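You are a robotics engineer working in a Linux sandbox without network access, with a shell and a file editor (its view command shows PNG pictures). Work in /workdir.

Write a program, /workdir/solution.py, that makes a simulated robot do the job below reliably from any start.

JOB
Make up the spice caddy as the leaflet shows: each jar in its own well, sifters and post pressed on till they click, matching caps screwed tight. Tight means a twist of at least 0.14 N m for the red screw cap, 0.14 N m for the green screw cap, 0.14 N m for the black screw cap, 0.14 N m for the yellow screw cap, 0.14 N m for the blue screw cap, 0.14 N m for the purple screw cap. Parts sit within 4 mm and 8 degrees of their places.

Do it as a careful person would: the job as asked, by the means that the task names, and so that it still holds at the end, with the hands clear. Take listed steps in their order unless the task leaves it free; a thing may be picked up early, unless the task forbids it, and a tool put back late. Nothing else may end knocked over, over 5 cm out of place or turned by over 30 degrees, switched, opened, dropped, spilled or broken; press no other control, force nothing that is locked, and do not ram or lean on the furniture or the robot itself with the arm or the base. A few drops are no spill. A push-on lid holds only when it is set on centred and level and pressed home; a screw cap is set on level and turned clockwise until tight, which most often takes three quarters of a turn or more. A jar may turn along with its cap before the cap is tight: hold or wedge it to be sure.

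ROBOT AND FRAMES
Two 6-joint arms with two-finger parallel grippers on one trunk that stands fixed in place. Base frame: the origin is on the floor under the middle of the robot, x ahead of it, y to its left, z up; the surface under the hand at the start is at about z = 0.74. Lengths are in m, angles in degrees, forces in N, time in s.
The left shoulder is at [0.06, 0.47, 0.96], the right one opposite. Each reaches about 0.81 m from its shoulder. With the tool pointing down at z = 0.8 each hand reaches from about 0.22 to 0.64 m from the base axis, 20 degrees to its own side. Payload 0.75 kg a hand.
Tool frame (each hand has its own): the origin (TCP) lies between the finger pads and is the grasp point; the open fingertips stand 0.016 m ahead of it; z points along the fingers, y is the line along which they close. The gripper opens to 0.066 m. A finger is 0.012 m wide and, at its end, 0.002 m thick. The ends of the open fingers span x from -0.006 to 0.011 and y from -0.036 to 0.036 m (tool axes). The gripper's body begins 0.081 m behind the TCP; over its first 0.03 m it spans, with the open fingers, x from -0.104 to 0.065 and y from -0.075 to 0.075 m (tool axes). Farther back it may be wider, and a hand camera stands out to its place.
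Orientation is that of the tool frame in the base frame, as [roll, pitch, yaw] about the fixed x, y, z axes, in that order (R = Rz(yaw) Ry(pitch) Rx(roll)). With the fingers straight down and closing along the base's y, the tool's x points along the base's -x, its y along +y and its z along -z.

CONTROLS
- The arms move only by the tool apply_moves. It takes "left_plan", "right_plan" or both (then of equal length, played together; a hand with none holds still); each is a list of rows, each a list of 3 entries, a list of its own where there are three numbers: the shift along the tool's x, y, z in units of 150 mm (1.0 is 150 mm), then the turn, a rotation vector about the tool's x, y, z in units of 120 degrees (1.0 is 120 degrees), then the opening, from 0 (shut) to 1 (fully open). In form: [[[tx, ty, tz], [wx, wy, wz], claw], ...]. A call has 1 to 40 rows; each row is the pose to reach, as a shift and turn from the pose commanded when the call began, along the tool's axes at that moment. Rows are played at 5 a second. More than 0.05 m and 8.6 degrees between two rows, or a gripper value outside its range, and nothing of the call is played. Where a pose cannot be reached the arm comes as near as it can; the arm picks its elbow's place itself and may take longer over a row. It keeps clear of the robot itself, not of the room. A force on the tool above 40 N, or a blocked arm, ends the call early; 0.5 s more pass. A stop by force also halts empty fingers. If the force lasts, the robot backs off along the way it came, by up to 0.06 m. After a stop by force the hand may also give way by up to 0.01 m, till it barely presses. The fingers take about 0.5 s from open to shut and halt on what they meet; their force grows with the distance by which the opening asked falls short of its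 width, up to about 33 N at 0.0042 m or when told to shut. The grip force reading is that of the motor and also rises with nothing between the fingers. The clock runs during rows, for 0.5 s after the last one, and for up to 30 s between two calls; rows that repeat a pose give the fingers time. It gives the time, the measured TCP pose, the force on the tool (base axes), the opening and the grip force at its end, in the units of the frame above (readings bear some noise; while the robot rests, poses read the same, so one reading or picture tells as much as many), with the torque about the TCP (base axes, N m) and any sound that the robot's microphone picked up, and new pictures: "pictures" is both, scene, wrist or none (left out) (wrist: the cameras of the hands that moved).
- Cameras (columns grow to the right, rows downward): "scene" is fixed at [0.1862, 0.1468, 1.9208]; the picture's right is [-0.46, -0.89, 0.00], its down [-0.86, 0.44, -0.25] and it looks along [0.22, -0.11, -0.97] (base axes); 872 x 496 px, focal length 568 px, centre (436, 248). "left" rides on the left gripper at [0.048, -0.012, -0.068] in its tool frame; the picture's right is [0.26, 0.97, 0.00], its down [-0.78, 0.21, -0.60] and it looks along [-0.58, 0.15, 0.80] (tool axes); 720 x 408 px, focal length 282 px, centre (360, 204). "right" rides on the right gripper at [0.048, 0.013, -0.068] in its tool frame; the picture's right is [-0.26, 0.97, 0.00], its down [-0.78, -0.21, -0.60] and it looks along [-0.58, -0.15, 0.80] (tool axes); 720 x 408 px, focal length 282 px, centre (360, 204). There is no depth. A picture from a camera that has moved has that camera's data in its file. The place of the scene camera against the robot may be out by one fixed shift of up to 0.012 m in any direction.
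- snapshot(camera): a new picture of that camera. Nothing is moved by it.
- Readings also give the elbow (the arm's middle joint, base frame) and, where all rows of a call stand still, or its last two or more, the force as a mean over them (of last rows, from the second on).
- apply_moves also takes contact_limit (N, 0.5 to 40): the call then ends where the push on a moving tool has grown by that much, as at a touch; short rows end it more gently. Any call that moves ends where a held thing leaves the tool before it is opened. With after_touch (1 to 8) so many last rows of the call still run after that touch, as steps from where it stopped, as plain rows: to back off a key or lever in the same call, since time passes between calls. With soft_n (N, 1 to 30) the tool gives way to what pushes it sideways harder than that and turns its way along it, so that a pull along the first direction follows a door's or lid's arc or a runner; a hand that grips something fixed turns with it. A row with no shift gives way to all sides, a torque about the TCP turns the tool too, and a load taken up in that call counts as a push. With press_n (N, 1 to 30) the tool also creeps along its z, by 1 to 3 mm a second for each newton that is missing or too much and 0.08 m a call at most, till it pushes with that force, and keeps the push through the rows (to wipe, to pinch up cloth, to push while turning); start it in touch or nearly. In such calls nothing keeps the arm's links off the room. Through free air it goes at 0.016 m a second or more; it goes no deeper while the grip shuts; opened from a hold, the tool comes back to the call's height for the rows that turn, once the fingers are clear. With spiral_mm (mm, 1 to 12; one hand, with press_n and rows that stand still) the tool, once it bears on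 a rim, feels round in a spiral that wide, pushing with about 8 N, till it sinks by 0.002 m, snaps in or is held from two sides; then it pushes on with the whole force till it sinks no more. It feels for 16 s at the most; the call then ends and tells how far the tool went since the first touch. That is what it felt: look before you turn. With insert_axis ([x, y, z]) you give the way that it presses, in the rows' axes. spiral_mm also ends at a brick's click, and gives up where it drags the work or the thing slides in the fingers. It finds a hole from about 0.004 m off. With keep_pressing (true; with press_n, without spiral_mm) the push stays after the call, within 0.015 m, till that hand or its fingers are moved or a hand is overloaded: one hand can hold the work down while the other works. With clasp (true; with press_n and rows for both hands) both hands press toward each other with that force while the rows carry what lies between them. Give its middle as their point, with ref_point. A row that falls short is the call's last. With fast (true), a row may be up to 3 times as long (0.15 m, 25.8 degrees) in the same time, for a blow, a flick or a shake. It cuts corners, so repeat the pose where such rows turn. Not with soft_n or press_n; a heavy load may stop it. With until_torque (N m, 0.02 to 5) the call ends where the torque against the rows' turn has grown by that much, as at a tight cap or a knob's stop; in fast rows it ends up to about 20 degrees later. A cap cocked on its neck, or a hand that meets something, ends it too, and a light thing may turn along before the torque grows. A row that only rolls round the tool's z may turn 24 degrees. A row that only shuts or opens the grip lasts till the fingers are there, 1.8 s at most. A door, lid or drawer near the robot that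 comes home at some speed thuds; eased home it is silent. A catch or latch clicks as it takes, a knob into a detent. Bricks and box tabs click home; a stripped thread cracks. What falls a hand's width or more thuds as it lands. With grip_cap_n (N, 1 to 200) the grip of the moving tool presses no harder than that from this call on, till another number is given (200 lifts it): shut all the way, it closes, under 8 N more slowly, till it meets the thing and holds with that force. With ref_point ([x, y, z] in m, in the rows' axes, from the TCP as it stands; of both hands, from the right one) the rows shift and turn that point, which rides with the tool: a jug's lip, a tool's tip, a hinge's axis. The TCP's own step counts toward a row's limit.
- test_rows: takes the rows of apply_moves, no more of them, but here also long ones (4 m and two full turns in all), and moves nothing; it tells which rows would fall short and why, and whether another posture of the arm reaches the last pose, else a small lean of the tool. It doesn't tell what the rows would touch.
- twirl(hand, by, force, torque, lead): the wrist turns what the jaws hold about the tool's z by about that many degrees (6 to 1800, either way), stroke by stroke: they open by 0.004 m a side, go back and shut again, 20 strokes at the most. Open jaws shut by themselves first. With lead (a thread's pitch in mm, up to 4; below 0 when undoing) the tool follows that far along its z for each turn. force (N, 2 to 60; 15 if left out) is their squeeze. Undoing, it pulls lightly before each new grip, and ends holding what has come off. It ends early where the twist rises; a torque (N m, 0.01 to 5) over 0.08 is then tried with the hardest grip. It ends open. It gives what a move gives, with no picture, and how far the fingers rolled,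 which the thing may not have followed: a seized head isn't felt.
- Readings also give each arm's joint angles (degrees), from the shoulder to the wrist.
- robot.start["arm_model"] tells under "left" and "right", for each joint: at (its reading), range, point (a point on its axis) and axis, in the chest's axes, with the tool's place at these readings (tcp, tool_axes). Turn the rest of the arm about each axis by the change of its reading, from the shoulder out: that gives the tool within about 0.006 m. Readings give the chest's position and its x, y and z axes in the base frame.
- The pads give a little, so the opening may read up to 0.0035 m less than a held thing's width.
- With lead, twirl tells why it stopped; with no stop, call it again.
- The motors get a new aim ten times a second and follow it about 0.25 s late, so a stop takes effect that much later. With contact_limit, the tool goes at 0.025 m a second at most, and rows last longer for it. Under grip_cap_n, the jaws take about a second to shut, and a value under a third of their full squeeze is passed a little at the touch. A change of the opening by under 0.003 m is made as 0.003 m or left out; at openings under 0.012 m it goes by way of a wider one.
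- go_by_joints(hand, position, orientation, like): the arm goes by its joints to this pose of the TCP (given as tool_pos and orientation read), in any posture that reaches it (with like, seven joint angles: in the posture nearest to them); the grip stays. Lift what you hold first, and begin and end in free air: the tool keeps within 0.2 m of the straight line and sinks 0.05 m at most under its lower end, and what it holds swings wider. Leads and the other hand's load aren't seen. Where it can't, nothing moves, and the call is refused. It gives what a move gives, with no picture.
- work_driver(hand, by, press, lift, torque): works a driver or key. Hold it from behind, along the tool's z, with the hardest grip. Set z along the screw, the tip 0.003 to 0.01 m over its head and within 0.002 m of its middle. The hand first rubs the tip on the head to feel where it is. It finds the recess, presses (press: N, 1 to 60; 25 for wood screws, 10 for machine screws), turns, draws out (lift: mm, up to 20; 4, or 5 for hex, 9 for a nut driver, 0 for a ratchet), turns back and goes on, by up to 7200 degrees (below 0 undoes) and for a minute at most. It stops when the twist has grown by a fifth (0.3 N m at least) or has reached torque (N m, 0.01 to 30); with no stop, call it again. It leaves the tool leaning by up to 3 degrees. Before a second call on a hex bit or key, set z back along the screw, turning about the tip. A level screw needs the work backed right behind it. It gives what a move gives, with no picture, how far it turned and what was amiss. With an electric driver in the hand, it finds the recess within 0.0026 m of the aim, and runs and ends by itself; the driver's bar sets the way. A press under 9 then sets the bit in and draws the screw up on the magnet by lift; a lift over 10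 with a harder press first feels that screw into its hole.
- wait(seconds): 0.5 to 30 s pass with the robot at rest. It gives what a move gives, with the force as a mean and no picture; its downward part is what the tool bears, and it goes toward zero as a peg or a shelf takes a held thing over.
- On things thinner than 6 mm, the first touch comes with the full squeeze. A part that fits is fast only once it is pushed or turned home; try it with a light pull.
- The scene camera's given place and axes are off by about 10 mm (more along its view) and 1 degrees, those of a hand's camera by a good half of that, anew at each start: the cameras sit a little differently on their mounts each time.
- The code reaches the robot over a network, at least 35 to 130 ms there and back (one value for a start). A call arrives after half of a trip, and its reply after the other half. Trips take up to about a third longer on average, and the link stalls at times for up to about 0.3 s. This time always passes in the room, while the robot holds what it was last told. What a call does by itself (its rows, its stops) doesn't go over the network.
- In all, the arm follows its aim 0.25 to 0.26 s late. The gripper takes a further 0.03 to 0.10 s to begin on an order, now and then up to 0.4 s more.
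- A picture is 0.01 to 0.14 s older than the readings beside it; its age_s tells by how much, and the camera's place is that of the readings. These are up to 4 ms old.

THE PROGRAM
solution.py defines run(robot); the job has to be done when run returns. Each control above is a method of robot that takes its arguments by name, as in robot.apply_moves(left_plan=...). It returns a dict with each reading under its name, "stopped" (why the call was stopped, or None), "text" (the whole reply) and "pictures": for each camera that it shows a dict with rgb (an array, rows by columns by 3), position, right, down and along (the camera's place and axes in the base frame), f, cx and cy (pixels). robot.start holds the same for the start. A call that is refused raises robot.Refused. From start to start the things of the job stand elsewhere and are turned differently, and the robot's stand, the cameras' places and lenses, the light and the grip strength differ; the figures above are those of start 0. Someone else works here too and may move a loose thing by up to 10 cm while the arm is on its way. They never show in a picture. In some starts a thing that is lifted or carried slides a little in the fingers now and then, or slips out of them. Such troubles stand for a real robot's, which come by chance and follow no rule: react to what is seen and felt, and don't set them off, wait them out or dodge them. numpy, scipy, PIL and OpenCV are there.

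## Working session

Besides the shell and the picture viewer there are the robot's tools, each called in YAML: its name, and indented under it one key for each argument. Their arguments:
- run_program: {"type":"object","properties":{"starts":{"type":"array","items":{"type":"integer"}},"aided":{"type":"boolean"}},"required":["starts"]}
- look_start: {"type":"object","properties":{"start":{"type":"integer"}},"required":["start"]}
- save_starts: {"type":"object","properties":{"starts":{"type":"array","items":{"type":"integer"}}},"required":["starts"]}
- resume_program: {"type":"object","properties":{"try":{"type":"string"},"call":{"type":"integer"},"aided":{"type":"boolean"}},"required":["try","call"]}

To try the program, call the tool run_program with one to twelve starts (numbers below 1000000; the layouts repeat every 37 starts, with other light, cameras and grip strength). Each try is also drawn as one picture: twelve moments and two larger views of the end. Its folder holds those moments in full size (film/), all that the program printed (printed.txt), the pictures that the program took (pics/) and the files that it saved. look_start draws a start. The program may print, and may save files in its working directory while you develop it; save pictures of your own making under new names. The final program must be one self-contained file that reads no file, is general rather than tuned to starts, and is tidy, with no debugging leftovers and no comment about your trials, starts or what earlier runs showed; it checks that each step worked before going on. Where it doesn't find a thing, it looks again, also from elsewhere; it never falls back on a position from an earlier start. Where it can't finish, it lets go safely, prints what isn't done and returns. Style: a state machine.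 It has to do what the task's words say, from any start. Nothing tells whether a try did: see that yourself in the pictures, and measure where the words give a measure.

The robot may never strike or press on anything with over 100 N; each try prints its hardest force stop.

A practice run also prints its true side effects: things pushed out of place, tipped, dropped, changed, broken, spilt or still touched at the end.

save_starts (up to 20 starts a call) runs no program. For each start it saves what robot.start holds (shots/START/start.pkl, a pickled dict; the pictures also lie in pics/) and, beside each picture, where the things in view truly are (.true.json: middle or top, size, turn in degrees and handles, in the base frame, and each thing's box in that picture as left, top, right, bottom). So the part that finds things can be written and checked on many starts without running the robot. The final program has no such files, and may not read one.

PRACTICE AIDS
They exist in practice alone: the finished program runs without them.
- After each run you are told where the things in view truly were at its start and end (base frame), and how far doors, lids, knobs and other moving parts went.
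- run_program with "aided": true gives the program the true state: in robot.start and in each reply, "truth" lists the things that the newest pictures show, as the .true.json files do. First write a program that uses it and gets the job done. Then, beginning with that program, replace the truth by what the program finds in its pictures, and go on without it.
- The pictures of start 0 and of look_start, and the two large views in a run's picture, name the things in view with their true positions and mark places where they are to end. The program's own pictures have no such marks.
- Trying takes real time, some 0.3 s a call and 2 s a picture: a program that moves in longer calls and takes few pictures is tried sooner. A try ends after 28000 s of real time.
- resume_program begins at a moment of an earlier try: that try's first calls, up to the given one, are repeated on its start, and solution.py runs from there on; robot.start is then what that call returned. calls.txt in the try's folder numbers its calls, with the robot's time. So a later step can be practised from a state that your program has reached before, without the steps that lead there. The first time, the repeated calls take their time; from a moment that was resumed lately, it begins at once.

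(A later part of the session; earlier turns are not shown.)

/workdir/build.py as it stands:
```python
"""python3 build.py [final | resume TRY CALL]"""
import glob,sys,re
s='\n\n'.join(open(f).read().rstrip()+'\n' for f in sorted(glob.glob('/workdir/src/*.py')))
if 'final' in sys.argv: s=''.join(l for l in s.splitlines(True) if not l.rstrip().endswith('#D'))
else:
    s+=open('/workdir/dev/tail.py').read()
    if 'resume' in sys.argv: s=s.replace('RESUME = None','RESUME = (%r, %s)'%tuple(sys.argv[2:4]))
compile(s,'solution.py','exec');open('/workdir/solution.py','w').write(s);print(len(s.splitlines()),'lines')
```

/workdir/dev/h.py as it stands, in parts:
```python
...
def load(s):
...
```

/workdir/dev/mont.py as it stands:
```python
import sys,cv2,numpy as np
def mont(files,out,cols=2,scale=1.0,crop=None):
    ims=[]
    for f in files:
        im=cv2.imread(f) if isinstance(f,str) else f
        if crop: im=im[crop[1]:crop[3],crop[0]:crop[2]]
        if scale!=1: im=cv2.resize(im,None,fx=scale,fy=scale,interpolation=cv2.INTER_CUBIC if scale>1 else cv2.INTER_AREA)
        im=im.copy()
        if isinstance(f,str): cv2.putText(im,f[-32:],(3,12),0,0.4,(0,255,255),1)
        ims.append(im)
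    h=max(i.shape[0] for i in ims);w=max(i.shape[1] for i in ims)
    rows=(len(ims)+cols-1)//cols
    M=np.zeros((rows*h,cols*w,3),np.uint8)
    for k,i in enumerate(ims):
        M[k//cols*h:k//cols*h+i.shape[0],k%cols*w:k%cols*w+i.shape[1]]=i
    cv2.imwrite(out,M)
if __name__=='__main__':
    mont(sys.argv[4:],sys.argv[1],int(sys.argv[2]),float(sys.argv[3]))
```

run_program:
  starts: [424,425,426,427,428,429,430,431,432,433,434,435]

```text
start 424: the program ran to its end; ended at 2147 s after 1544 calls; force stops 0; side effects: none; picture: runs/038_start424/film.png
truly, at the start (base frame, m): spice caddy middle [0.58, 0.037, 0.769], turned -78.0 degrees; square paprika jar middle [0.641, 0.294, 0.802], turned -169.0 degrees; square thyme jar middle [0.57, 0.23, 0.792], turned -8.0 degrees; square pepper jar middle [0.359, 0.166, 0.792], turned -36.0 degrees; square mustard jar middle [0.54, 0.437, 0.802], turned -81.0 degrees; square salt jar middle [0.623, 0.479, 0.802], turned 13.0 degrees; square onion jar middle [0.393, 0.492, 0.802], turned -88.0 degrees; sifter middle [0.356, -0.193, 0.756], turned 76.0 degrees; red screw cap middle [0.701, -0.301, 0.753], turned 63.0 degrees; sifter middle [0.367, -0.06, 0.746], turned -86.0 degrees; green screw cap middle [0.688, -0.43, 0.753], turned 156.0 degrees; sifter middle [0.606, -0.482, 0.746], turned -170.0 degrees; black screw cap middle [0.466, -0.359, 0.763], turned 102.0 degrees; sifter middle [0.537, -0.235, 0.756], turned 12.0 degrees; yellow screw cap middle [0.546, -0.369, 0.763], turned -90.0 degrees; sifter middle [0.362, -0.31, 0.756], turned -5.0 degrees
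truly, at the end (base frame, m): spice caddy middle [0.401, 0.133, 0.769], turned -89.0 degrees; square paprika jar middle [0.354, 0.212, 0.802], turned 88.0 degrees; square thyme jar middle [0.355, 0.132, 0.802], turned -92.0 degrees; square pepper jar middle [0.356, 0.052, 0.802], turned -92.0 degrees; square mustard jar middle [0.446, 0.213, 0.802], turned -92.0 degrees; square salt jar middle [0.447, 0.133, 0.802], turned -92.0 degrees; square onion jar middle [0.448, 0.053, 0.802], turned 178.0 degrees; red screw cap middle [0.354, 0.212, 0.847], turned -138.0 degrees; green screw cap middle [0.355, 0.132, 0.847], turned -18.0 degrees; black screw cap middle [0.356, 0.052, 0.847], turned -46.0 degrees; yellow screw cap middle [0.446, 0.213, 0.847], turned 163.0 degrees; blue screw cap middle [0.447, 0.133, 0.847], turned -152.0 degrees; purple screw cap middle [0.448, 0.053, 0.847], turned 80.0 degrees; carrying post middle [0.401, 0.133, 0.847], turned 9.0 degrees; slate board middle [0.487, 0.387, 0.745], turned -88.0 degrees; tea light middle [0.45, -0.617, 0.748], turned -90.0 degrees
Setback with the mustard jar: the mustard jar is not where it was
Setback with the mustard jar: the mustard jar is not where it was
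The spice caddy is made up.

start 425: the program ran to its end; ended at 2346 s after 1651 calls; force stops 0; side effects: none; picture: runs/038_start425/film.png
truly, at the start (base frame, m): spice caddy middle [0.528, 0.113, 0.769], turned -91.0 degrees; square paprika jar middle [0.306, 0.194, 0.792], turned -138.0 degrees; square thyme jar middle [0.335, 0.412, 0.802], turned -163.0 degrees; square pepper jar middle [0.296, 0.647, 0.762], turned 35.0 degrees; square mustard jar middle [0.493, 0.503, 0.802], turned -82.0 degrees; square salt jar middle [0.329, 0.279, 0.792], turned 159.0 degrees; square onion jar middle [0.629, 0.523, 0.792], turned 14.0 degrees; sifter middle [0.45, -0.061, 0.746], turned 43.0 degrees; red screw cap middle [0.364, -0.244, 0.763], turned -8.0 degrees; sifter middle [0.52, -0.42, 0.746], turned -132.0 degrees; green screw cap middle [0.508, -0.191, 0.763], turned 25.0 degrees; sifter middle [0.579, -0.339, 0.756], turned -11.0 degrees; black screw cap middle [0.546, -0.1, 0.753], turned 18.0 degrees; sifter middle [0.317, -0.062, 0.746], turned -73.0 degrees; yellow screw cap middle [0.496, -0.319, 0.763], turned -90.0 degrees; sifter middle [0.62, -0.072, 0.746], turned 111.0 degrees
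truly, at the end (base frame, m): spice caddy middle [0.453, 0.181, 0.769], turned -93.0 degrees; square thyme jar middle [0.407, 0.183, 0.802], turned 174.0 degrees; square pepper jar middle [0.403, 0.103, 0.802], turned -96.0 degrees; square mustard jar middle [0.504, 0.258, 0.802], turned 174.0 degrees; square salt jar middle [0.499, 0.178, 0.802], turned -96.0 degrees; square onion jar middle [0.495, 0.098, 0.802], turned -95.0 degrees; red screw cap middle [0.412, 0.263, 0.847], turned -127.0 degrees; green screw cap middle [0.407, 0.183, 0.847], turned -84.0 degrees; black screw cap middle [0.403, 0.103, 0.847], turned -172.0 degrees; yellow screw cap middle [0.504, 0.258, 0.847], turned 156.0 degrees; blue screw cap middle [0.499, 0.178, 0.847], turned -21.0 degrees; purple screw cap middle [0.495, 0.098, 0.847], turned 112.0 degrees; carrying post middle [0.453, 0.181, 0.847], turned -81.0 degrees; slate board middle [0.438, 0.454, 0.745], turned -89.0 degrees; tea light middle [0.4, -0.567, 0.748], turned -90.0 degrees; gravy crock middle [0.335, -0.662, 0.768], turned -90.0 degrees
Setback with the post: the post is not where it was
The spice caddy is made up.

start 426: the program ran to its end; ended at 2045 s after 1470 calls; force stops 0; side effects: none; picture: runs/038_start426/film.png
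truly, at the start (base frame, m): spice caddy middle [0.519, 0.119, 0.769], turned -87.0 degrees; square paprika jar middle [0.449, 0.371, 0.802], turned 84.0 degrees; square thyme jar middle [0.605, 0.351, 0.802], turned -11.0 degrees; square pepper jar middle [0.31, 0.28, 0.792], turned -4.0 degrees; square mustard jar middle [0.501, 0.502, 0.802], turned -80.0 degrees; square salt jar middle [0.312, 0.539, 0.802], turned -41.0 degrees; square onion jar middle [0.497, 0.597, 0.792], turned -65.0 degrees; sifter middle [0.355, 0.138, 0.746], turned -41.0 degrees; red screw cap middle [0.592, -0.175, 0.763], turned 13.0 degrees; sifter middle [0.329, -0.198, 0.756], turned 172.0 degrees; green screw cap middle [0.396, -0.4, 0.753], turned -131.0 degrees; sifter middle [0.466, -0.127, 0.756], turned 129.0 degrees; black screw cap middle [0.627, -0.404, 0.753], turned 2.0 degrees; sifter middle [0.324, -0.41, 0.746], turned 173.0 degrees; yellow screw cap middle [0.501, -0.307, 0.763], turned -88.0 degrees; sifter middle [0.346, 0.018, 0.746], turned 78.0 degrees
truly, at the end (base frame, m): spice caddy middle [0.449, 0.184, 0.769], turned -89.0 degrees; square paprika jar middle [0.402, 0.264, 0.802], turned -2.0 degrees; square thyme jar middle [0.403, 0.184, 0.802], turned -92.0 degrees; square pepper jar middle [0.404, 0.104, 0.802], turned -2.0 degrees; square mustard jar middle [0.494, 0.265, 0.802], turned 178.0 degrees; square salt jar middle [0.495, 0.185, 0.802], turned -92.0 degrees; square onion jar middle [0.496, 0.105, 0.802], turned -92.0 degrees; red screw cap middle [0.402, 0.264, 0.847], turned -107.0 degrees; green screw cap middle [0.403, 0.184, 0.847], turned 117.0 degrees; black screw cap middle [0.404, 0.104, 0.847], turned -93.0 degrees; yellow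 screw cap middle [0.494, 0.265, 0.847], turned 161.0 degrees; blue screw cap middle [0.495, 0.185, 0.847], turned 71.0 degrees; purple screw cap middle [0.496, 0.105, 0.847], turned -3.0 degrees; carrying post middle [0.449, 0.184, 0.847], turned 9.0 degrees; slate board middle [0.449, 0.451, 0.745], turned -87.0 degrees; tea light middle [0.4, -0.567, 0.748], turned -90.0 degrees
The spice caddy is made up.

start 427: the program ran to its end; ended at 2180 s after 1521 calls; force stops 0; side effects: none; picture: runs/038_start427/film.png
truly, at the start (base frame, m): spice caddy middle [0.521, 0.097, 0.769], turned -93.0 degrees; square paprika jar middle [0.318, 0.621, 0.762], turned -68.0 degrees; square thyme jar middle [0.575, 0.275, 0.792], turned -34.0 degrees; square pepper jar middle [0.42, 0.576, 0.795], turned -30.0 degrees; square mustard jar middle [0.51, 0.475, 0.802], turned -83.0 degrees; square salt jar middle [0.501, 0.386, 0.802], turned -119.0 degrees; square onion jar middle [0.361, 0.159, 0.792], turned 11.0 degrees; sifter middle [0.354, -0.23, 0.756], turned 159.0 degrees; red screw cap middle [0.659, -0.359, 0.753], turned -87.0 degrees; sifter middle [0.356, 0.029, 0.746], turned 10.0 degrees; green screw cap middle [0.553, -0.189, 0.763], turned -3.0 degrees; sifter middle [0.319, -0.354, 0.756], turned 29.0 degrees; black screw cap middle [0.385, -0.389, 0.753], turned -81.0 degrees; sifter middle [0.703, -0.151, 0.746], turned -76.0 degrees; yellow screw cap middle [0.496, -0.319, 0.763], turned -90.0 degrees; sifter middle [0.486, -0.082, 0.746], turned -88.0 degrees
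truly, at the end (base frame, m): spice caddy middle [0.407, 0.132, 0.769], turned -93.0 degrees; square paprika jar middle [0.365, 0.215, 0.802], turned -96.0 degrees; square thyme jar middle [0.361, 0.135, 0.802], turned -95.0 degrees; square pepper jar middle [0.357, 0.055, 0.802], turned 174.0 degrees; square mustard jar middle [0.457, 0.21, 0.802], turned 174.0 degrees; square salt jar middle [0.453, 0.13, 0.802], turned 174.0 degrees; square onion jar middle [0.449, 0.05, 0.802], turned 84.0 degrees; red screw cap middle [0.365, 0.215, 0.847], turned 159.0 degrees; green screw cap middle [0.361, 0.135, 0.847], turned -149.0 degrees; black screw cap middle [0.357, 0.055, 0.847], turned -35.0 degrees; yellow screw cap middle [0.457, 0.21, 0.847], turned 157.0 degrees; blue screw cap middle [0.453, 0.13, 0.847], turned -91.0 degrees; purple screw cap middle [0.449, 0.05, 0.847], turned 98.0 degrees; carrying post middle [0.407, 0.132, 0.847], turned 3.0 degrees; slate board middle [0.455, 0.427, 0.745], turned -90.0 degrees; tea light middle [0.4, -0.567, 0.748], turned -90.0 degrees
Setback with the pepper sifter: the pepper sifter is not where it was
Setback with the salt sifter: there is no way to take the salt sifter
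The spice caddy is made up.

start 428: the program ran to its end; ended at 5210 s after 2686 calls; force stops 0; side effects: none; picture: runs/038_start428/film.png
truly, at the start (base frame, m): spice caddy middle [0.505, 0.092, 0.769], turned -90.0 degrees; square paprika jar middle [0.313, 0.185, 0.792], turned 91.0 degrees; square thyme jar middle [0.524, 0.302, 0.792], turned -141.0 degrees; square pepper jar middle [0.701, 0.463, 0.762], turned -75.0 degrees; square mustard jar middle [0.504, 0.502, 0.802], turned -90.0 degrees; square salt jar middle [0.519, 0.375, 0.802], turned -117.0 degrees; square onion jar middle [0.38, 0.264, 0.792], turned 43.0 degrees; sifter middle [0.601, -0.247, 0.756], turned 165.0 degrees; red screw cap middle [0.678, -0.281, 0.753], turned 13.0 degrees; sifter middle [0.328, -0.434, 0.746], turned -137.0 degrees; green screw cap middle [0.339, -0.019, 0.753], turned 119.0 degrees; sifter middle [0.521, -0.085, 0.746], turned 123.0 degrees; black screw cap middle [0.621, -0.408, 0.753], turned -32.0 degrees; sifter middle [0.468, -0.427, 0.746], turned -151.0 degrees; yellow screw cap middle [0.496, -0.319, 0.763], turned -90.0 degrees; sifter middle [0.298, -0.092, 0.746], turned 15.0 degrees
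truly, at the end (base frame, m): spice caddy middle [0.445, 0.166, 0.769], turned -91.0 degrees; square paprika jar middle [0.401, 0.247, 0.802], turned -4.0 degrees; square thyme jar middle [0.399, 0.167, 0.802], turned 86.0 degrees; square pepper jar middle [0.398, 0.087, 0.802], turned -93.0 degrees; square mustard jar middle [0.493, 0.245, 0.802], turned 179.0 degrees; square salt jar middle [0.491, 0.166, 0.802], turned -4.0 degrees; square onion jar middle [0.49, 0.086, 0.802], turned 86.0 degrees; red screw cap middle [0.401, 0.247, 0.847], turned 119.0 degrees; green screw cap middle [0.399, 0.167, 0.847], turned -64.0 degrees; black screw cap middle [0.398, 0.087, 0.847], turned -169.0 degrees; yellow screw cap middle [0.493, 0.245, 0.852], turned 115.0 degrees; blue screw cap middle [0.491, 0.166, 0.847], turned -48.0 degrees; purple screw cap middle [0.49, 0.086, 0.847], turned 177.0 degrees; carrying post middle [0.448, 0.136, 0.802], turned 176.0 degrees; slate board middle [0.444, 0.461, 0.745], turned -97.0 degrees; tea light middle [0.4, -0.567, 0.748], turned -90.0 degrees
Setback with the thyme sifter: the thyme sifter is not where it was
Setback with the mustard cap: the mustard cap is not where it was
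Setback with the mustard cap: the mustard cap is nowhere to be seen
Setback with the mustard cap: the mustard cap is nowhere to be seen
Setback with the post: the post did not click
Setback with the post: the post is nowhere to be seen
Setback with the post: the post is nowhere to be seen
Not done: the mustard cap (the mustard cap is nowhere to be seen)
Not done: the post (the post is nowhere to be seen)

start 429: the program ran to its end; ended at 2097 s after 1454 calls; force stops 0; side effects: none; picture: runs/038_start429/film.png
truly, at the start (base frame, m): spice caddy middle [0.505, 0.042, 0.769], turned -90.0 degrees; square paprika jar middle [0.534, 0.221, 0.792], turned -177.0 degrees; square thyme jar middle [0.626, 0.214, 0.792], turned -71.0 degrees; square pepper jar middle [0.415, 0.467, 0.802], turned -117.0 degrees; square mustard jar middle [0.506, 0.459, 0.802], turned -78.0 degrees; square salt jar middle [0.309, 0.593, 0.762], turned -84.0 degrees; square onion jar middle [0.34, 0.174, 0.792], turned -13.0 degrees; sifter middle [0.616, -0.127, 0.746], turned -126.0 degrees; red screw cap middle [0.527, -0.301, 0.763], turned 33.0 degrees; sifter middle [0.326, -0.059, 0.746], turned 75.0 degrees; green screw cap middle [0.663, -0.385, 0.753], turned 13.0 degrees; sifter middle [0.489, -0.131, 0.746], turned -152.0 degrees; black screw cap middle [0.408, -0.424, 0.759], turned -69.0 degrees; sifter middle [0.376, -0.298, 0.756], turned -111.0 degrees; yellow screw cap middle [0.496, -0.369, 0.763], turned -90.0 degrees; sifter middle [0.507, -0.46, 0.746], turned -109.0 degrees
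truly, at the end (base frame, m): spice caddy middle [0.393, 0.138, 0.769], turned -89.0 degrees; square paprika jar middle [0.346, 0.217, 0.802], turned 179.0 degrees; square thyme jar middle [0.347, 0.137, 0.802], turned 178.0 degrees; square pepper jar middle [0.349, 0.057, 0.802], turned 179.0 degrees; square mustard jar middle [0.438, 0.219, 0.802], turned -92.0 degrees; square salt jar middle [0.439, 0.139, 0.802], turned -1.0 degrees; square onion jar middle [0.441, 0.059, 0.802], turned -91.0 degrees; red screw cap middle [0.346, 0.217, 0.847], turned -92.0 degrees; green screw cap middle [0.347, 0.137, 0.847], turned -45.0 degrees; black screw cap middle [0.349, 0.057, 0.847], turned -106.0 degrees; yellow screw cap middle [0.438, 0.219, 0.847], turned 148.0 degrees; blue screw cap middle [0.439, 0.139, 0.847], turned 149.0 degrees; purple screw cap middle [0.441, 0.059, 0.847], turned -78.0 degrees; carrying post middle [0.393, 0.138, 0.847], turned 7.0 degrees; slate board middle [0.456, 0.406, 0.745], turned -84.0 degrees; tea light middle [0.4, -0.617, 0.748], turned -90.0 degrees
Setback with the paprika cap: the paprika cap is not where it was
The spice caddy is made up.

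start 430: the program ran to its end; ended at 3488 s after 2114 calls; force stops 0; side effects: none; picture: runs/038_start430/film.png
truly, at the start (base frame, m): spice caddy middle [0.528, 0.04, 0.769], turned -91.0 degrees; square paprika jar middle [0.334, 0.088, 0.792], turned -167.0 degrees; square thyme jar middle [0.339, 0.219, 0.762], turned 20.0 degrees; square pepper jar middle [0.478, 0.542, 0.792], turned -79.0 degrees; square mustard jar middle [0.528, 0.443, 0.802], turned -89.0 degrees; square salt jar middle [0.397, 0.226, 0.792], turned 60.0 degrees; square onion jar middle [0.596, 0.315, 0.802], turned -58.0 degrees; sifter middle [0.338, -0.247, 0.756], turned -102.0 degrees; red screw cap middle [0.369, -0.059, 0.753], turned 13.0 degrees; sifter middle [0.504, -0.492, 0.746], turned 150.0 degrees; green screw cap middle [0.421, -0.206, 0.763], turned 123.0 degrees; sifter middle [0.489, -0.135, 0.746], turned 69.0 degrees; black screw cap middle [0.402, -0.426, 0.759], turned 43.0 degrees; sifter middle [0.376, 0.014, 0.746], turned 76.0 degrees; yellow screw cap middle [0.496, -0.369, 0.763], turned -90.0 degrees; sifter middle [0.295, -0.128, 0.746], turned 83.0 degrees
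truly, at the end (base frame, m): spice caddy middle [0.416, 0.14, 0.769], turned -90.0 degrees; square thyme jar middle [0.37, 0.14, 0.802], turned 177.0 degrees; square pepper jar middle [0.37, 0.06, 0.802], turned 177.0 degrees; square mustard jar middle [0.463, 0.22, 0.802], turned 87.0 degrees; square salt jar middle [0.462, 0.14, 0.802], turned 177.0 degrees; square onion jar middle [0.462, 0.06, 0.802], turned 177.0 degrees; red screw cap middle [0.286, -0.041, 0.753], turned 46.0 degrees; sifter middle [0.504, -0.492, 0.746], turned 150.0 degrees; green screw cap middle [0.37, 0.14, 0.847], turned 12.0 degrees; yellow screw cap middle [0.463, 0.22, 0.847], turned 129.0 degrees; blue screw cap middle [0.462, 0.14, 0.847], turned 28.0 degrees; purple screw cap middle [0.462, 0.06, 0.847], turned 89.0 degrees; carrying post middle [0.416, 0.14, 0.847], turned 135.0 degrees; slate board middle [0.468, 0.4, 0.745], turned -96.0 degrees; tea light middle [0.4, -0.617, 0.748], turned -90.0 degrees; bamboo board middle [0.455, -0.292, 0.745], turned -90.0 degrees
Setback with the paprika jar: stopped in row 5 (left hand): the held thing left the tool
Setback with the paprika jar: the paprika jar is nowhere to be seen
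Setback with the paprika jar: the paprika jar is nowhere to be seen
Setback with the onion jar: stopped in row 4 (left hand): the held thing left the tool
Setback with the onion sifter: stopped in row 5 (right hand): the held thing left the tool
Setback with the pepper cap: the pepper cap is not to be seen on its jar
Setback with the post: stopped in row 9 (left hand): the held thing left the tool
Not done: the paprika jar (the paprika jar is nowhere to be seen)
Not done: the paprika sifter (an earlier step is open)
Not done: the paprika cap (an earlier step is open)

start 431: the program ran to its end; ended at 2118 s after 1528 calls; force stops 0; side effects: none; picture: runs/038_start431/film.png
truly, at the start (base frame, m): spice caddy middle [0.535, 0.075, 0.769], turned -69.0 degrees; square paprika jar middle [0.34, 0.528, 0.792], turned 170.0 degrees; square thyme jar middle [0.352, 0.186, 0.762], turned 5.0 degrees; square pepper jar middle [0.505, 0.532, 0.796], turned 135.0 degrees; square mustard jar middle [0.538, 0.427, 0.802], turned -85.0 degrees; square salt jar middle [0.345, 0.403, 0.802], turned -122.0 degrees; square onion jar middle [0.634, 0.3, 0.802], turned 60.0 degrees; sifter middle [0.448, -0.203, 0.756], turned -96.0 degrees; red screw cap middle [0.532, -0.225, 0.763], turned -60.0 degrees; sifter middle [0.361, -0.063, 0.746], turned -17.0 degrees; green screw cap middle [0.701, -0.409, 0.753], turned 140.0 degrees; sifter middle [0.445, -0.358, 0.756], turned -42.0 degrees; black screw cap middle [0.44, -0.448, 0.753], turned -147.0 degrees; sifter middle [0.705, -0.205, 0.746], turned 97.0 degrees; yellow screw cap middle [0.546, -0.369, 0.763], turned -90.0 degrees; sifter middle [0.631, -0.244, 0.756], turned -169.0 degrees
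truly, at the end (base frame, m): spice caddy middle [0.4, 0.132, 0.769], turned -88.0 degrees; square paprika jar middle [0.352, 0.211, 0.802], turned 89.0 degrees; square thyme jar middle [0.354, 0.131, 0.802], turned 179.0 degrees; square pepper jar middle [0.357, 0.051, 0.802], turned -1.0 degrees; square mustard jar middle [0.444, 0.214, 0.802], turned 179.0 degrees; square salt jar middle [0.446, 0.134, 0.802], turned 179.0 degrees; square onion jar middle [0.449, 0.054, 0.802], turned -1.0 degrees; red screw cap middle [0.352, 0.211, 0.847], turned 178.0 degrees; green screw cap middle [0.354, 0.131, 0.847], turned -16.0 degrees; black screw cap middle [0.357, 0.051, 0.847], turned 61.0 degrees; yellow screw cap middle [0.444, 0.214, 0.847], turned 179.0 degrees; blue screw cap middle [0.446, 0.134, 0.847], turned -87.0 degrees; purple screw cap middle [0.449, 0.054, 0.847], turned 37.0 degrees; carrying post middle [0.4, 0.132, 0.847], turned 26.0 degrees; slate board middle [0.481, 0.382, 0.745], turned -92.0 degrees; tea light middle [0.45, -0.617, 0.748], turned -90.0 degrees
Setback with the caddy: the arm fell short
Setback with the mustard jar: the mustard jar is not where it was
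The spice caddy is made up.

start 432: the program ran to its end; ended at 2283 s after 1558 calls; force stops 0; side effects: none; picture: runs/038_start432/film.png
truly, at the start (base frame, m): spice caddy middle [0.514, 0.045, 0.769], turned -97.0 degrees; square paprika jar middle [0.379, 0.593, 0.762], turned -143.0 degrees; square thyme jar middle [0.337, 0.45, 0.802], turned -33.0 degrees; square pepper jar middle [0.651, 0.426, 0.792], turned -76.0 degrees; square mustard jar middle [0.484, 0.45, 0.802], turned -81.0 degrees; square salt jar middle [0.511, 0.226, 0.762], turned 26.0 degrees; square onion jar middle [0.342, 0.119, 0.792], turned 138.0 degrees; sifter middle [0.306, -0.468, 0.746], turned 93.0 degrees; red screw cap middle [0.421, -0.291, 0.763], turned 88.0 degrees; sifter middle [0.631, -0.216, 0.752], turned -160.0 degrees; green screw cap middle [0.493, -0.183, 0.763], turned 31.0 degrees; sifter middle [0.511, -0.485, 0.746], turned -45.0 degrees; black screw cap middle [0.636, -0.422, 0.758], turned -97.0 degrees; sifter middle [0.603, -0.137, 0.746], turned -109.0 degrees; yellow screw cap middle [0.496, -0.369, 0.763], turned -90.0 degrees; sifter middle [0.353, -0.244, 0.756], turned 104.0 degrees
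truly, at the end (base frame, m): spice caddy middle [0.394, 0.124, 0.769], turned -96.0 degrees; square paprika jar middle [0.357, 0.209, 0.802], turned -9.0 degrees; square thyme jar middle [0.348, 0.13, 0.802], turned -99.0 degrees; square pepper jar middle [0.339, 0.05, 0.802], turned 171.0 degrees; square mustard jar middle [0.449, 0.199, 0.802], turned 171.0 degrees; square salt jar middle [0.44, 0.119, 0.802], turned 81.0 degrees; square onion jar middle [0.431, 0.04, 0.802], turned 171.0 degrees; red screw cap middle [0.357, 0.209, 0.847], turned -9.0 degrees; green screw cap middle [0.348, 0.13, 0.847], turned -99.0 degrees; black screw cap middle [0.339, 0.05, 0.847], turned 153.0 degrees; yellow screw cap middle [0.449, 0.199, 0.847], turned 171.0 degrees; blue screw cap middle [0.44, 0.119, 0.847], turned 127.0 degrees; purple screw cap middle [0.43, 0.04, 0.847], turned 65.0 degrees; carrying post middle [0.394, 0.124, 0.847], turned -119.0 degrees; slate board middle [0.431, 0.4, 0.745], turned -88.0 degrees; tea light middle [0.4, -0.617, 0.748], turned -90.0 degrees
Setback with the paprika jar: the paprika jar is not where it was
The spice caddy is made up.

start 433: the program ran to its end; ended at 2202 s after 1544 calls; force stops 0; side effects: none; picture: runs/038_start433/film.png
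truly, at the start (base frame, m): spice caddy middle [0.533, 0.079, 0.769], turned -97.0 degrees; square paprika jar middle [0.368, 0.169, 0.792], turned 137.0 degrees; square thyme jar middle [0.46, 0.396, 0.802], turned 58.0 degrees; square pepper jar middle [0.357, 0.468, 0.802], turned 17.0 degrees; square mustard jar middle [0.549, 0.474, 0.802], turned -72.0 degrees; square salt jar middle [0.359, 0.001, 0.792], turned -169.0 degrees; square onion jar middle [0.579, 0.237, 0.782], turned -101.0 degrees; sifter middle [0.449, -0.205, 0.756], turned -18.0 degrees; red screw cap middle [0.671, -0.125, 0.753], turned 92.0 degrees; sifter middle [0.64, -0.377, 0.756], turned 78.0 degrees; green screw cap middle [0.71, -0.336, 0.753], turned 103.0 degrees; sifter middle [0.446, -0.405, 0.756], turned -31.0 degrees; black screw cap middle [0.63, -0.464, 0.753], turned 20.0 degrees; sifter middle [0.531, -0.166, 0.752], turned 54.0 degrees; yellow screw cap middle [0.546, -0.369, 0.763], turned -90.0 degrees; sifter middle [0.428, -0.122, 0.746], turned -64.0 degrees
truly, at the end (base frame, m): spice caddy middle [0.406, 0.136, 0.769], turned -90.0 degrees; square paprika jar middle [0.36, 0.216, 0.802], turned 177.0 degrees; square thyme jar middle [0.36, 0.136, 0.802], turned -3.0 degrees; square pepper jar middle [0.36, 0.056, 0.802], turned -93.0 degrees; square mustard jar middle [0.452, 0.216, 0.802], turned 178.0 degrees; square salt jar middle [0.452, 0.136, 0.802], turned 177.0 degrees; square onion jar middle [0.452, 0.056, 0.802], turned 178.0 degrees; red screw cap middle [0.36, 0.216, 0.847], turned 54.0 degrees; green screw cap middle [0.36, 0.136, 0.847], turned 117.0 degrees; black screw cap middle [0.36, 0.056, 0.847], turned -109.0 degrees; yellow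 screw cap middle [0.452, 0.216, 0.847], turned 163.0 degrees; blue screw cap middle [0.452, 0.136, 0.847], turned -92.0 degrees; purple screw cap middle [0.452, 0.056, 0.847], turned -16.0 degrees; carrying post middle [0.406, 0.136, 0.847], turned -2.0 degrees; slate board middle [0.504, 0.416, 0.745], turned -79.0 degrees; tea light middle [0.45, -0.617, 0.748], turned -90.0 degrees
The spice caddy is made up.

start 434: the program ran to its end; ended at 2128 s after 1528 calls; force stops 0; side effects: none; picture: runs/038_start434/film.png
truly, at the start (base frame, m): spice caddy middle [0.517, 0.073, 0.769], turned -90.0 degrees; square paprika jar middle [0.307, 0.266, 0.792], turned -19.0 degrees; square thyme jar middle [0.407, 0.555, 0.802], turned 69.0 degrees; square pepper jar middle [0.507, 0.273, 0.792], turned 19.0 degrees; square mustard jar middle [0.498, 0.504, 0.802], turned -81.0 degrees; square salt jar middle [0.336, 0.537, 0.802], turned -132.0 degrees; square onion jar middle [0.401, 0.408, 0.802], turned 10.0 degrees; sifter middle [0.372, 0.015, 0.746], turned -23.0 degrees; red screw cap middle [0.565, -0.204, 0.763], turned 12.0 degrees; sifter middle [0.54, -0.119, 0.753], turned -11.0 degrees; green screw cap middle [0.62, -0.102, 0.753], turned 11.0 degrees; sifter middle [0.742, -0.326, 0.746], turned -100.0 degrees; black screw cap middle [0.585, -0.413, 0.753], turned 155.0 degrees; sifter middle [0.319, -0.397, 0.746], turned 9.0 degrees; yellow screw cap middle [0.496, -0.319, 0.763], turned -90.0 degrees; sifter middle [0.508, -0.444, 0.746], turned 33.0 degrees
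truly, at the end (base frame, m): spice caddy middle [0.443, 0.162, 0.769], turned -92.0 degrees; square paprika jar middle [0.4, 0.243, 0.802], turned 85.0 degrees; square thyme jar middle [0.397, 0.163, 0.802], turned 85.0 degrees; square pepper jar middle [0.394, 0.083, 0.802], turned -5.0 degrees; square mustard jar middle [0.493, 0.24, 0.802], turned -5.0 degrees; square salt jar middle [0.489, 0.159, 0.802], turned 86.0 degrees; square onion jar middle [0.486, 0.08, 0.802], turned -5.0 degrees; red screw cap middle [0.4, 0.243, 0.847], turned -109.0 degrees; green screw cap middle [0.397, 0.163, 0.847], turned -49.0 degrees; black screw cap middle [0.394, 0.083, 0.847], turned 25.0 degrees; yellow screw cap middle [0.493, 0.24, 0.847], turned 160.0 degrees; blue screw cap middle [0.489, 0.159, 0.847], turned -153.0 degrees; purple screw cap middle [0.486, 0.08, 0.847], turned 66.0 degrees; carrying post middle [0.443, 0.162, 0.847], turned -60.0 degrees; slate board middle [0.445, 0.453, 0.745], turned -88.0 degrees; tea light middle [0.4, -0.567, 0.748], turned -90.0 degrees
Setback with the salt jar: the salt jar is not where it was
Setback with the onion sifter: the onion sifter is not where it was
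The spice caddy is made up.

start 435: the program ran to its end; ended at 2116 s after 1521 calls; force stops 0; side effects: none; picture: runs/038_start435/film.png
truly, at the start (base frame, m): spice caddy middle [0.533, 0.073, 0.769], turned -93.0 degrees; square paprika jar middle [0.534, 0.257, 0.792], turned 80.0 degrees; square thyme jar middle [0.318, 0.629, 0.762], turned 86.0 degrees; square pepper jar middle [0.404, 0.642, 0.762], turned 16.0 degrees; square mustard jar middle [0.505, 0.479, 0.802], turned -85.0 degrees; square salt jar middle [0.502, 0.367, 0.802], turned -118.0 degrees; square onion jar middle [0.309, 0.451, 0.802], turned 46.0 degrees; sifter middle [0.382, -0.134, 0.756], turned -165.0 degrees; red screw cap middle [0.651, -0.158, 0.753], turned -13.0 degrees; sifter middle [0.419, -0.255, 0.756], turned 28.0 degrees; green screw cap middle [0.306, -0.087, 0.753], turned 180.0 degrees; sifter middle [0.458, -0.454, 0.746], turned -52.0 degrees; black screw cap middle [0.556, -0.408, 0.753], turned 14.0 degrees; sifter middle [0.637, -0.244, 0.751], turned -152.0 degrees; yellow screw cap middle [0.496, -0.319, 0.763], turned -90.0 degrees; sifter middle [0.307, -0.149, 0.756], turned -155.0 degrees
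truly, at the end (base frame, m): spice caddy middle [0.434, 0.175, 0.769], turned -93.0 degrees; square paprika jar middle [0.392, 0.257, 0.802], turned 85.0 degrees; square thyme jar middle [0.388, 0.177, 0.802], turned 175.0 degrees; square pepper jar middle [0.384, 0.097, 0.802], turned -96.0 degrees; square mustard jar middle [0.484, 0.252, 0.802], turned 175.0 degrees; square salt jar middle [0.48, 0.172, 0.802], turned 174.0 degrees; square onion jar middle [0.476, 0.093, 0.802], turned 84.0 degrees; red screw cap middle [0.392, 0.257, 0.847], turned -34.0 degrees; green screw cap middle [0.388, 0.177, 0.847], turned 11.0 degrees; black screw cap middle [0.384, 0.097, 0.847], turned -96.0 degrees; yellow screw cap middle [0.484, 0.252, 0.847], turned -171.0 degrees; blue screw cap middle [0.48, 0.172, 0.847], turned 175.0 degrees; purple screw cap middle [0.476, 0.093, 0.847], turned 65.0 degrees; carrying post middle [0.434, 0.175, 0.847], turned -70.0 degrees; tea light middle [0.4, -0.567, 0.748], turned -90.0 degrees; slate board middle [0.449, 0.432, 0.745], turned -92.0 degrees
Setback with the onion cap: the onion cap is not to be seen on its jar
The spice caddy is made up.
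```

```bash
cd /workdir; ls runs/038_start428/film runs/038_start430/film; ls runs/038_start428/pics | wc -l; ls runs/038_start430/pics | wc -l
```

```text
runs/038_start428/film:
00_0s.png
01_77s.png
02_256s.png
03_488s.png
04_847s.png
05_1286s.png
06_1761s.png
07_2714s.png
08_3173s.png
09_3718s.png
10_4573s.png
11_5210s.png

runs/038_start430/film:
00_0s.png
01_85s.png
02_147s.png
03_341s.png
04_527s.png
05_908s.png
06_1118s.png
07_1533s.png
08_1890s.png
09_2578s.png
10_3011s.png
11_3488s.png
1704
1152
```

View /workdir/runs/038_start428/film.png

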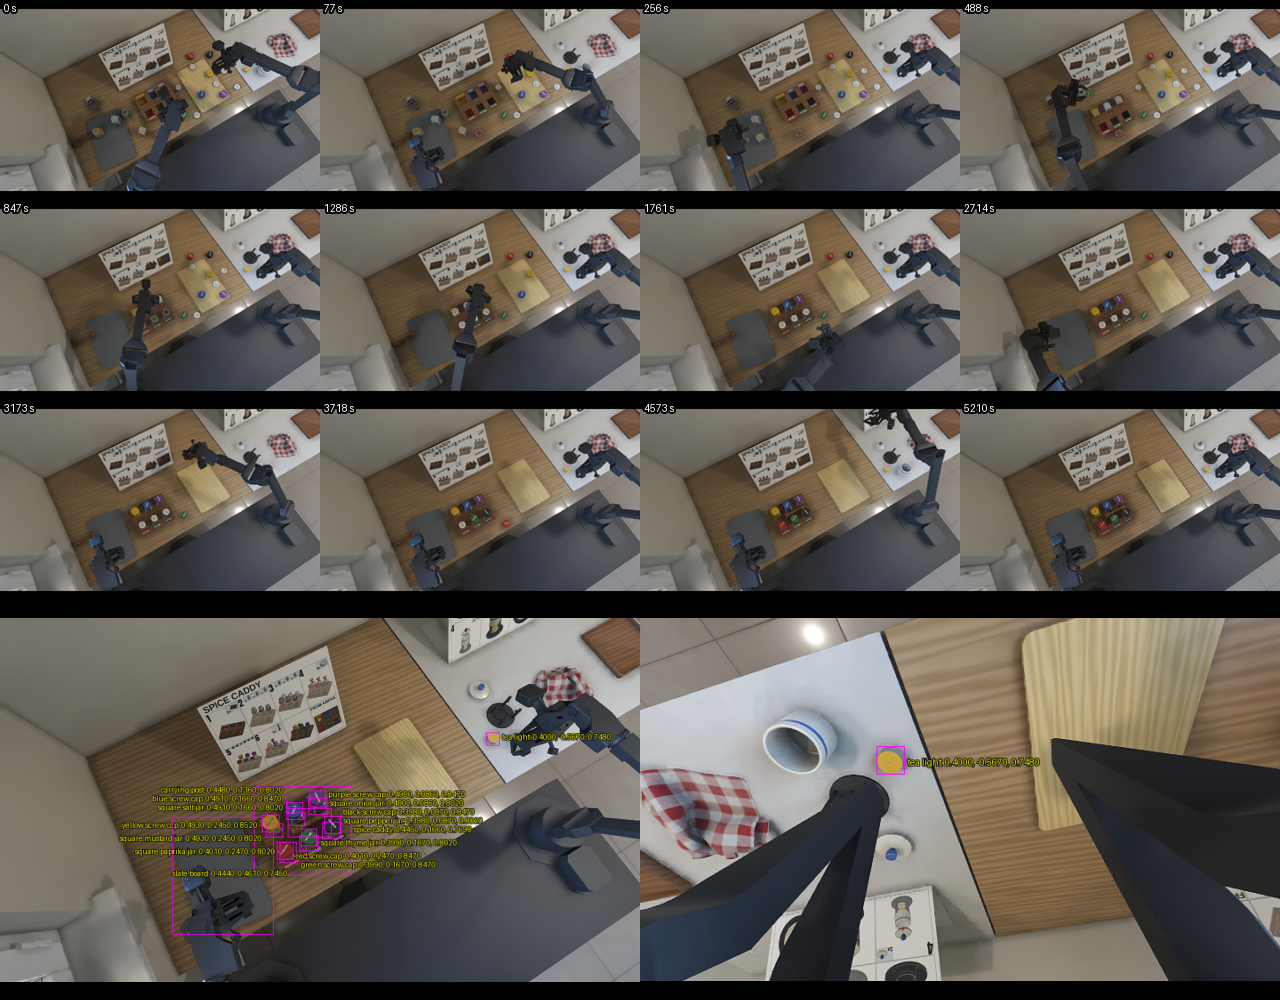

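View /workdir/runs/038_start430/film.png

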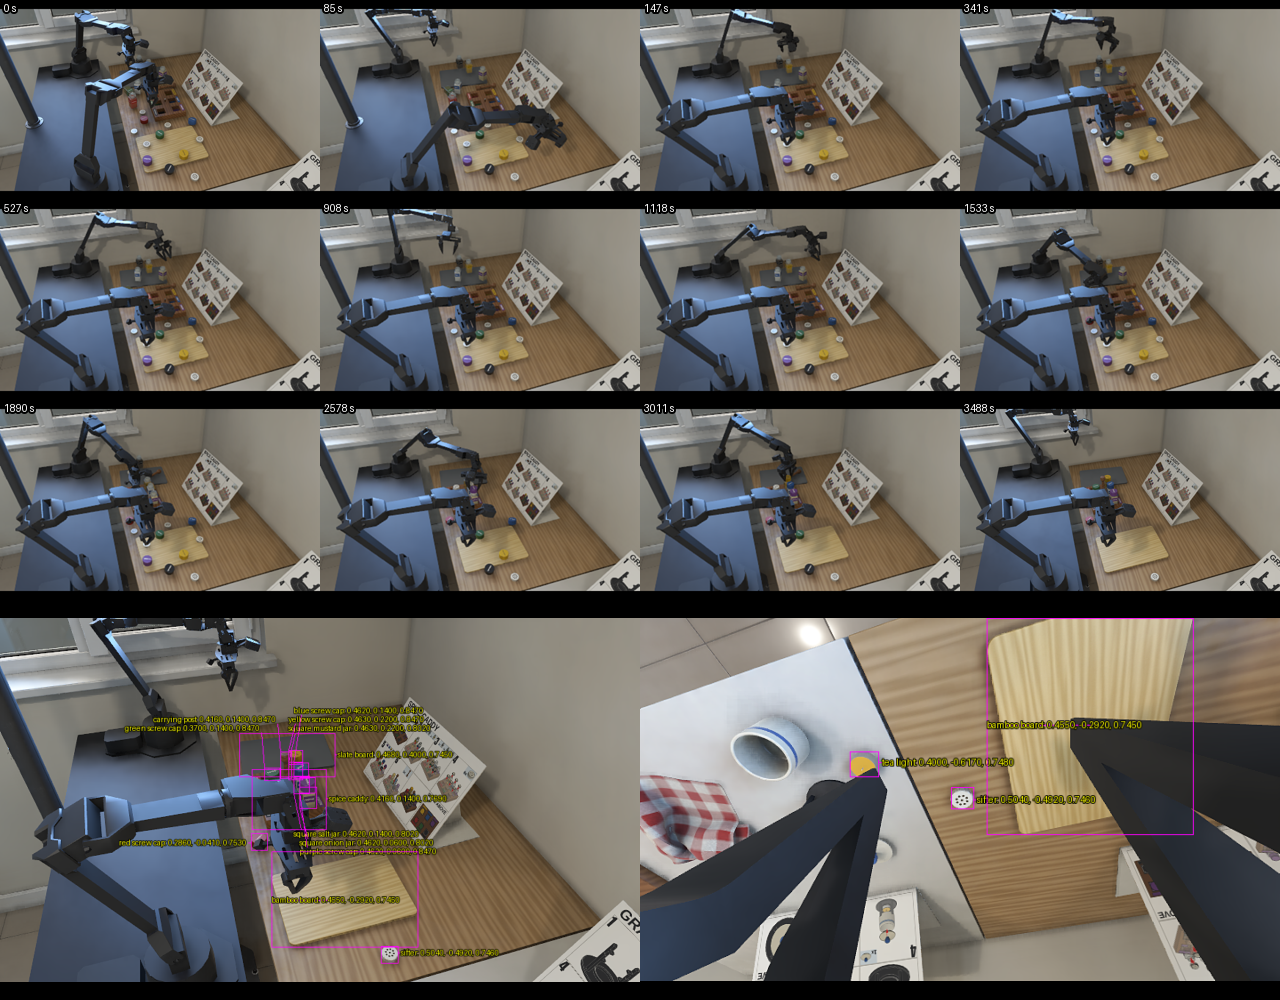

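```bash
cd /workdir && cat dev/cs.py; python3 - <<'E'
import glob,json,re
for d,a,b in (('430',40,140),):
    fs=sorted(glob.glob(f'runs/038_start{d}/pics/*.json'),key=lambda f:int(f.split('/')[-1].split('_')[0]))
    for f in fs:
        n=int(f.split('/')[-1].split('_')[0])
        if a<=n<=b:
            j=json.load(open(f));print(f.split('/')[-1],j['position'],j['along'])
E
sed -n 60,140p runs/038_start430/calls.txt | awk '{printf "%s:%s ",$1,$2}'
```

```text
"""offline access to the fit cases of runs"""
import pickle,sys,time,glob,re,json
from types import SimpleNamespace as NS
sys.path.insert(0,'/workdir/dev')
from mont import mont
D=lambda *a:0
for f in sorted(glob.glob('/workdir/src/*.py')): exec(compile(open(f).read(),f,'exec'))
np.set_printoptions(suppress=True,linewidth=200)
ST=pickle.load(open('/workdir/shots/0/start.pkl','rb'));COL=dict(zip(SPICES,'purple blue yellow black green red'.split()))
def mkarm(side,errors,given):
    a=Arm.__new__(Arm);a.side,a.shoulder,a.errors,a.given_mount,a.blur,a.held,a.claw,a.shunned=side,SHOULDERS[side],errors,given,.8,None,1,[];a.wedging=False;return a
class Run:
    def __init__(s,d):
        s.d=d;x=pickle.load(open(f'/workdir/runs/{d}/dump.pkl','rb'));s.x=x;s.cases,s.replies,s.rooms=x['cases'],x['replies'],x['rooms'];s.off={}
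        s.files=sorted(glob.glob(f'/workdir/runs/{d}/pics/*t.json'),key=lambda f:int(f.split('/')[-1].split('_')[0]));s.num=np.array([int(f.split('/')[-1].split('_')[0]) for f in s.files])
        s.keys=np.array([j['position']+j['along']+j['right'] for f in s.files for j in [json.load(open(f))]])
    def match(s,n,side,read,given):
        C=forward(side,read)@given;e=abs(s.keys-np.r_[C[:3,3],C[:3,2],C[:3,0]])@np.repeat([1,.1,.1],3)+1e-6*abs(s.num-n);return e.argmin(),e.min()
    def pic(s,*a): return cv2.imread(s.files[s.match(*a)[0]][:-4]+'png')[...,::-1]
    def view(s,v):
        n,side,read,width,err,given,K,free=v;a=mkarm(side,err,given);a.read,a.width=read,width
        o=View(a,dict(rgb=s.pic(n,side,read,given),f=K[0,0],cx=K[0,2]+.5,cy=K[1,2]+.5));o.n=n
        if free is not None: o.free=cv2.imdecode(free,0)
        return o
    def views(s,c): return [s.view(v) for v in c['views']]
    def span(s,a,b):
        ref={v[1]:v for c in s.cases for v in c['views']};out=[];T={}
        for side in ref:
            arm=mkarm(side,0,0);arm.sounds='';rd=[]
            for r in s.replies: arm.note(r);rd.append((arm.read,arm.width))
            C=forward(side,np.array([x[0] for x in rd]))@ref[side][5];T[side]=rd,np.c_[C[:,:3,3],C[:,:3,2],C[:,:3,0]]
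        for k,f in enumerate(s.files):
            side='left' if 'left' in f else 'right';rd,K=T[side];e=abs(K-s.keys[k])@np.repeat([1,.1,.1],3);e[s.num[k]:]=9;n=e.argmin()+1
            if s.num[k] and a<=n<=b: out.append(s.view((n,side,*rd[n-1],*ref[side][4:7],None)))
        return out
    def room(s,n):
        d=[x for x in s.rooms if x['n']<=n][-1];arms=[mkarm(h,a['errors'],a['given_mount']) for h,a in zip(('right','left'),d['arms'])];r=Room(arms[1])
        for a in arms: a.sounds='';a.note(s.replies[n-1])
        for p,v in zip((r.caddy,r.leaflet,*r.loose),d['parts']): vars(p).update(v)
        (r.front,r.wall),r.pads=d['edges'],[Part('pad',pose=p) for p in d['pads']];return r,arms
    def truth(s,c,pose):
        kind,name=c['kind'],c['name'];key={'caddy':'spice caddy','jar':f'square {name.lower()} jar','sifter':'sifter','post':'post'}.get(kind) or COL[name]+' screw cap'
        p=carry(pose,UP*.029) if kind=='caddy' else centre_of(kind,pose);ts=[t for t in s.replies[c['views'][-1][0]-1].get('truth',[]) if key in t['name']]
        t=min(ts,key=lambda t:norm(t['centre']-p),default=None)
        return (p-t['centre'],t) if t and norm(p-t['centre'])<.012 else (None,None)
    def fit(s,c,views=None,**k):
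        c=dict(c,**k);return best_fit(views or s.views(c),NS(**c),c['priors'],c['reach'],c['spread'],c['axes'])
def crop(v,pose,kind,size=300,half=None,text='',ev=None):
    C=inv(v.camera)@pose;c=v.project(C,[UP*HEIGHTS[kind]/2])[0];r=min(260,(half or max(HEIGHTS[kind]*.62,.03))*282/carry(C,UP*HEIGHTS[kind]/2)[2]);k=size/2/r
    A=np.array([[k,0,size/2-k*c[0]],[0,k,size/2-k*c[1]]]);im=cv2.warpAffine(v.rgb[...,::-1],A,(size,size),flags=cv2.INTER_CUBIC)
    im=np.uint8(np.clip(im*(230/max(60,np.percentile(im,99))),0,255))
    if kind!='caddy':
        for p in v.project(C,outline_of(kind,inv(C)[:3,3])[0])@A[:,:2].T+A[:,2]: cv2.circle(im,(round(p[0]),round(p[1])),1,(0,255,0),-1)
    cv2.putText(im,text,(3,14),0,.45,(0,255,255));return im
043_right.json [0.2898, -0.3257, 0.9932] [0.656, 0.0756, -0.7509]
046_right.json [0.322, -0.5082, 0.9922] [0.4993, 0.2738, -0.8221]
048_right.json [0.2313, -0.0933, 0.9925] [0.585, -0.26, -0.7682]
051_right.json [0.6919, -0.4743, 1.0024] [-0.1627, -0.047, -0.9856]
053_right.json [0.7005, -0.497, 0.9951] [-0.3594, 0.3225, -0.8757]
056_right.json [0.5078, -0.1409, 0.9929] [0.0001, -0.6553, -0.7554]
060_left.json [0.403, 0.0781, 0.994] [0.4925, -0.1718, -0.8532]
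064_left.json [0.5465, 0.0788, 0.992] [-0.1772, -0.4807, -0.8589]
066_left.json [0.5341, 0.0341, 1.0087] [-0.1642, -0.1553, -0.9741]
070_left.json [0.3911, -0.0115, 0.9873] [0.6918, 0.0982, -0.7154]
073_left.json [0.5263, 0.1767, 0.9859] [0.1687, -0.6464, -0.7441]
075_left.json [0.5842, 0.1234, 0.9803] [-0.0896, -0.7456, -0.6604]
079_left.json [0.4856, -0.0563, 0.9923] [0.5828, 0.2535, -0.7721]
082_left.json [0.4277, 0.1324, 0.988] [0.1101, -0.6462, -0.7552]
084_left.json [0.4054, 0.395, 1.0007] [0.3569, -0.2309, -0.9051]
086_left.json [0.5091, 0.4861, 0.996] [0.2416, -0.2615, -0.9345]
089_left.json [0.306, 0.3979, 1.0043] [0.3969, -0.0921, -0.9132]
091_left.json [0.3639, 0.3149, 1.0052] [0.2427, -0.1195, -0.9627]
094_left.json [0.6298, 0.4567, 0.9965] [-0.1108, -0.2457, -0.963]
096_left.json [0.5877, 0.4826, 1.0001] [-0.2343, -0.159, -0.959]
098_left.json [0.6048, 0.3403, 0.982] [-0.6023, -0.3998, -0.6909]
100_left.json [0.6177, 0.4722, 0.9964] [-0.2492, 0.3017, -0.9203]
104_left.json [0.2533, 0.1738, 0.9964] [0.6125, 0.0836, -0.786]
107_left.json [0.6255, 0.2867, 0.9927] [-0.4173, 0.3031, -0.8567]
111_left.json [0.4341, 0.3201, 0.9605] [-0.1214, -0.6145, -0.7796]
113_left.json [0.4082, 0.2756, 0.9424] [-0.1354, -0.6049, -0.7847]
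125_left.json [0.4097, 0.2784, 0.9004] [-0.13, -0.6235, -0.7709]
128_left.json [0.3692, 0.3645, 0.9135] [0.6187, -0.0783, -0.7817]
136_left.json [0.3724, 0.3639, 0.9555] [0.6167, -0.078, -0.7833]
139_left.json [0.2991, 0.1835, 0.9607] [0.2999, -0.5244, -0.7969]
60:133.6 61:134.4 62:139.8 63:140.7 64:144.0 65:144.8 66:146.6 67:147.4 68:149.6 69:150.4 70:151.9 71:152.8 72:156.7 73:157.7 74:158.8 75:159.7 76:161.6 77:162.4 78:164.5 79:165.4 80:168.5 81:171.4 82:172.2 83:176.3 84:177.2 85:210.8 86:214.5 87:215.3 88:216.4 89:217.2 90:218.1 91:219.4 92:220.7 93:221.8 94:222.6 95:223.5 96:224.3 97:225.4 98:226.9 99:228.3 100:229.2 101:236.5 102:237.4 103:238.7 104:239.6 105:240.4 106:241.2 107:242.1 108:243.8 109:245.0 110:245.9 111:254.0 112:254.8 113:255.9 114:256.7 115:257.6 116:258.8 117:260.1 118:261.1 119:262.0 120:262.8 121:264.3 122:265.8 123:266.6 124:272.6 125:273.5 126:274.5 127:275.6 128:276.8 129:278.6 130:279.4 131:280.9 132:281.7 133:286.0 134:286.9 135:288.6 136:289.4 137:294.0 138:294.9 139:296.6 140:297.4 
```

```bash
cd /workdir && python3 - <<'E'
import glob,json,re
from PIL import Image,ImageDraw
fs=sorted(glob.glob('runs/038_start430/pics/*_left.png'),key=lambda f:int(f.split('/')[-1].split('_')[0]))
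fs=[f for f in fs if 111<=int(f.split('/')[-1].split('_')[0])<=260][:30]
im=Image.new('RGB',(360*5,204*6))
for i,f in enumerate(fs):
    t=Image.open(f).resize((360,204));ImageDraw.Draw(t).text((3,3),f.split('/')[-1][:4]+str([round(x,2) for x in json.load(open(f[:-3]+'json'))['position']]),fill=(255,255,0));im.paste(t,(360*(i%5),204*(i//5)))
im.save('v/m430.png')
E
python3 build.py
```

```text
2621 lines
```

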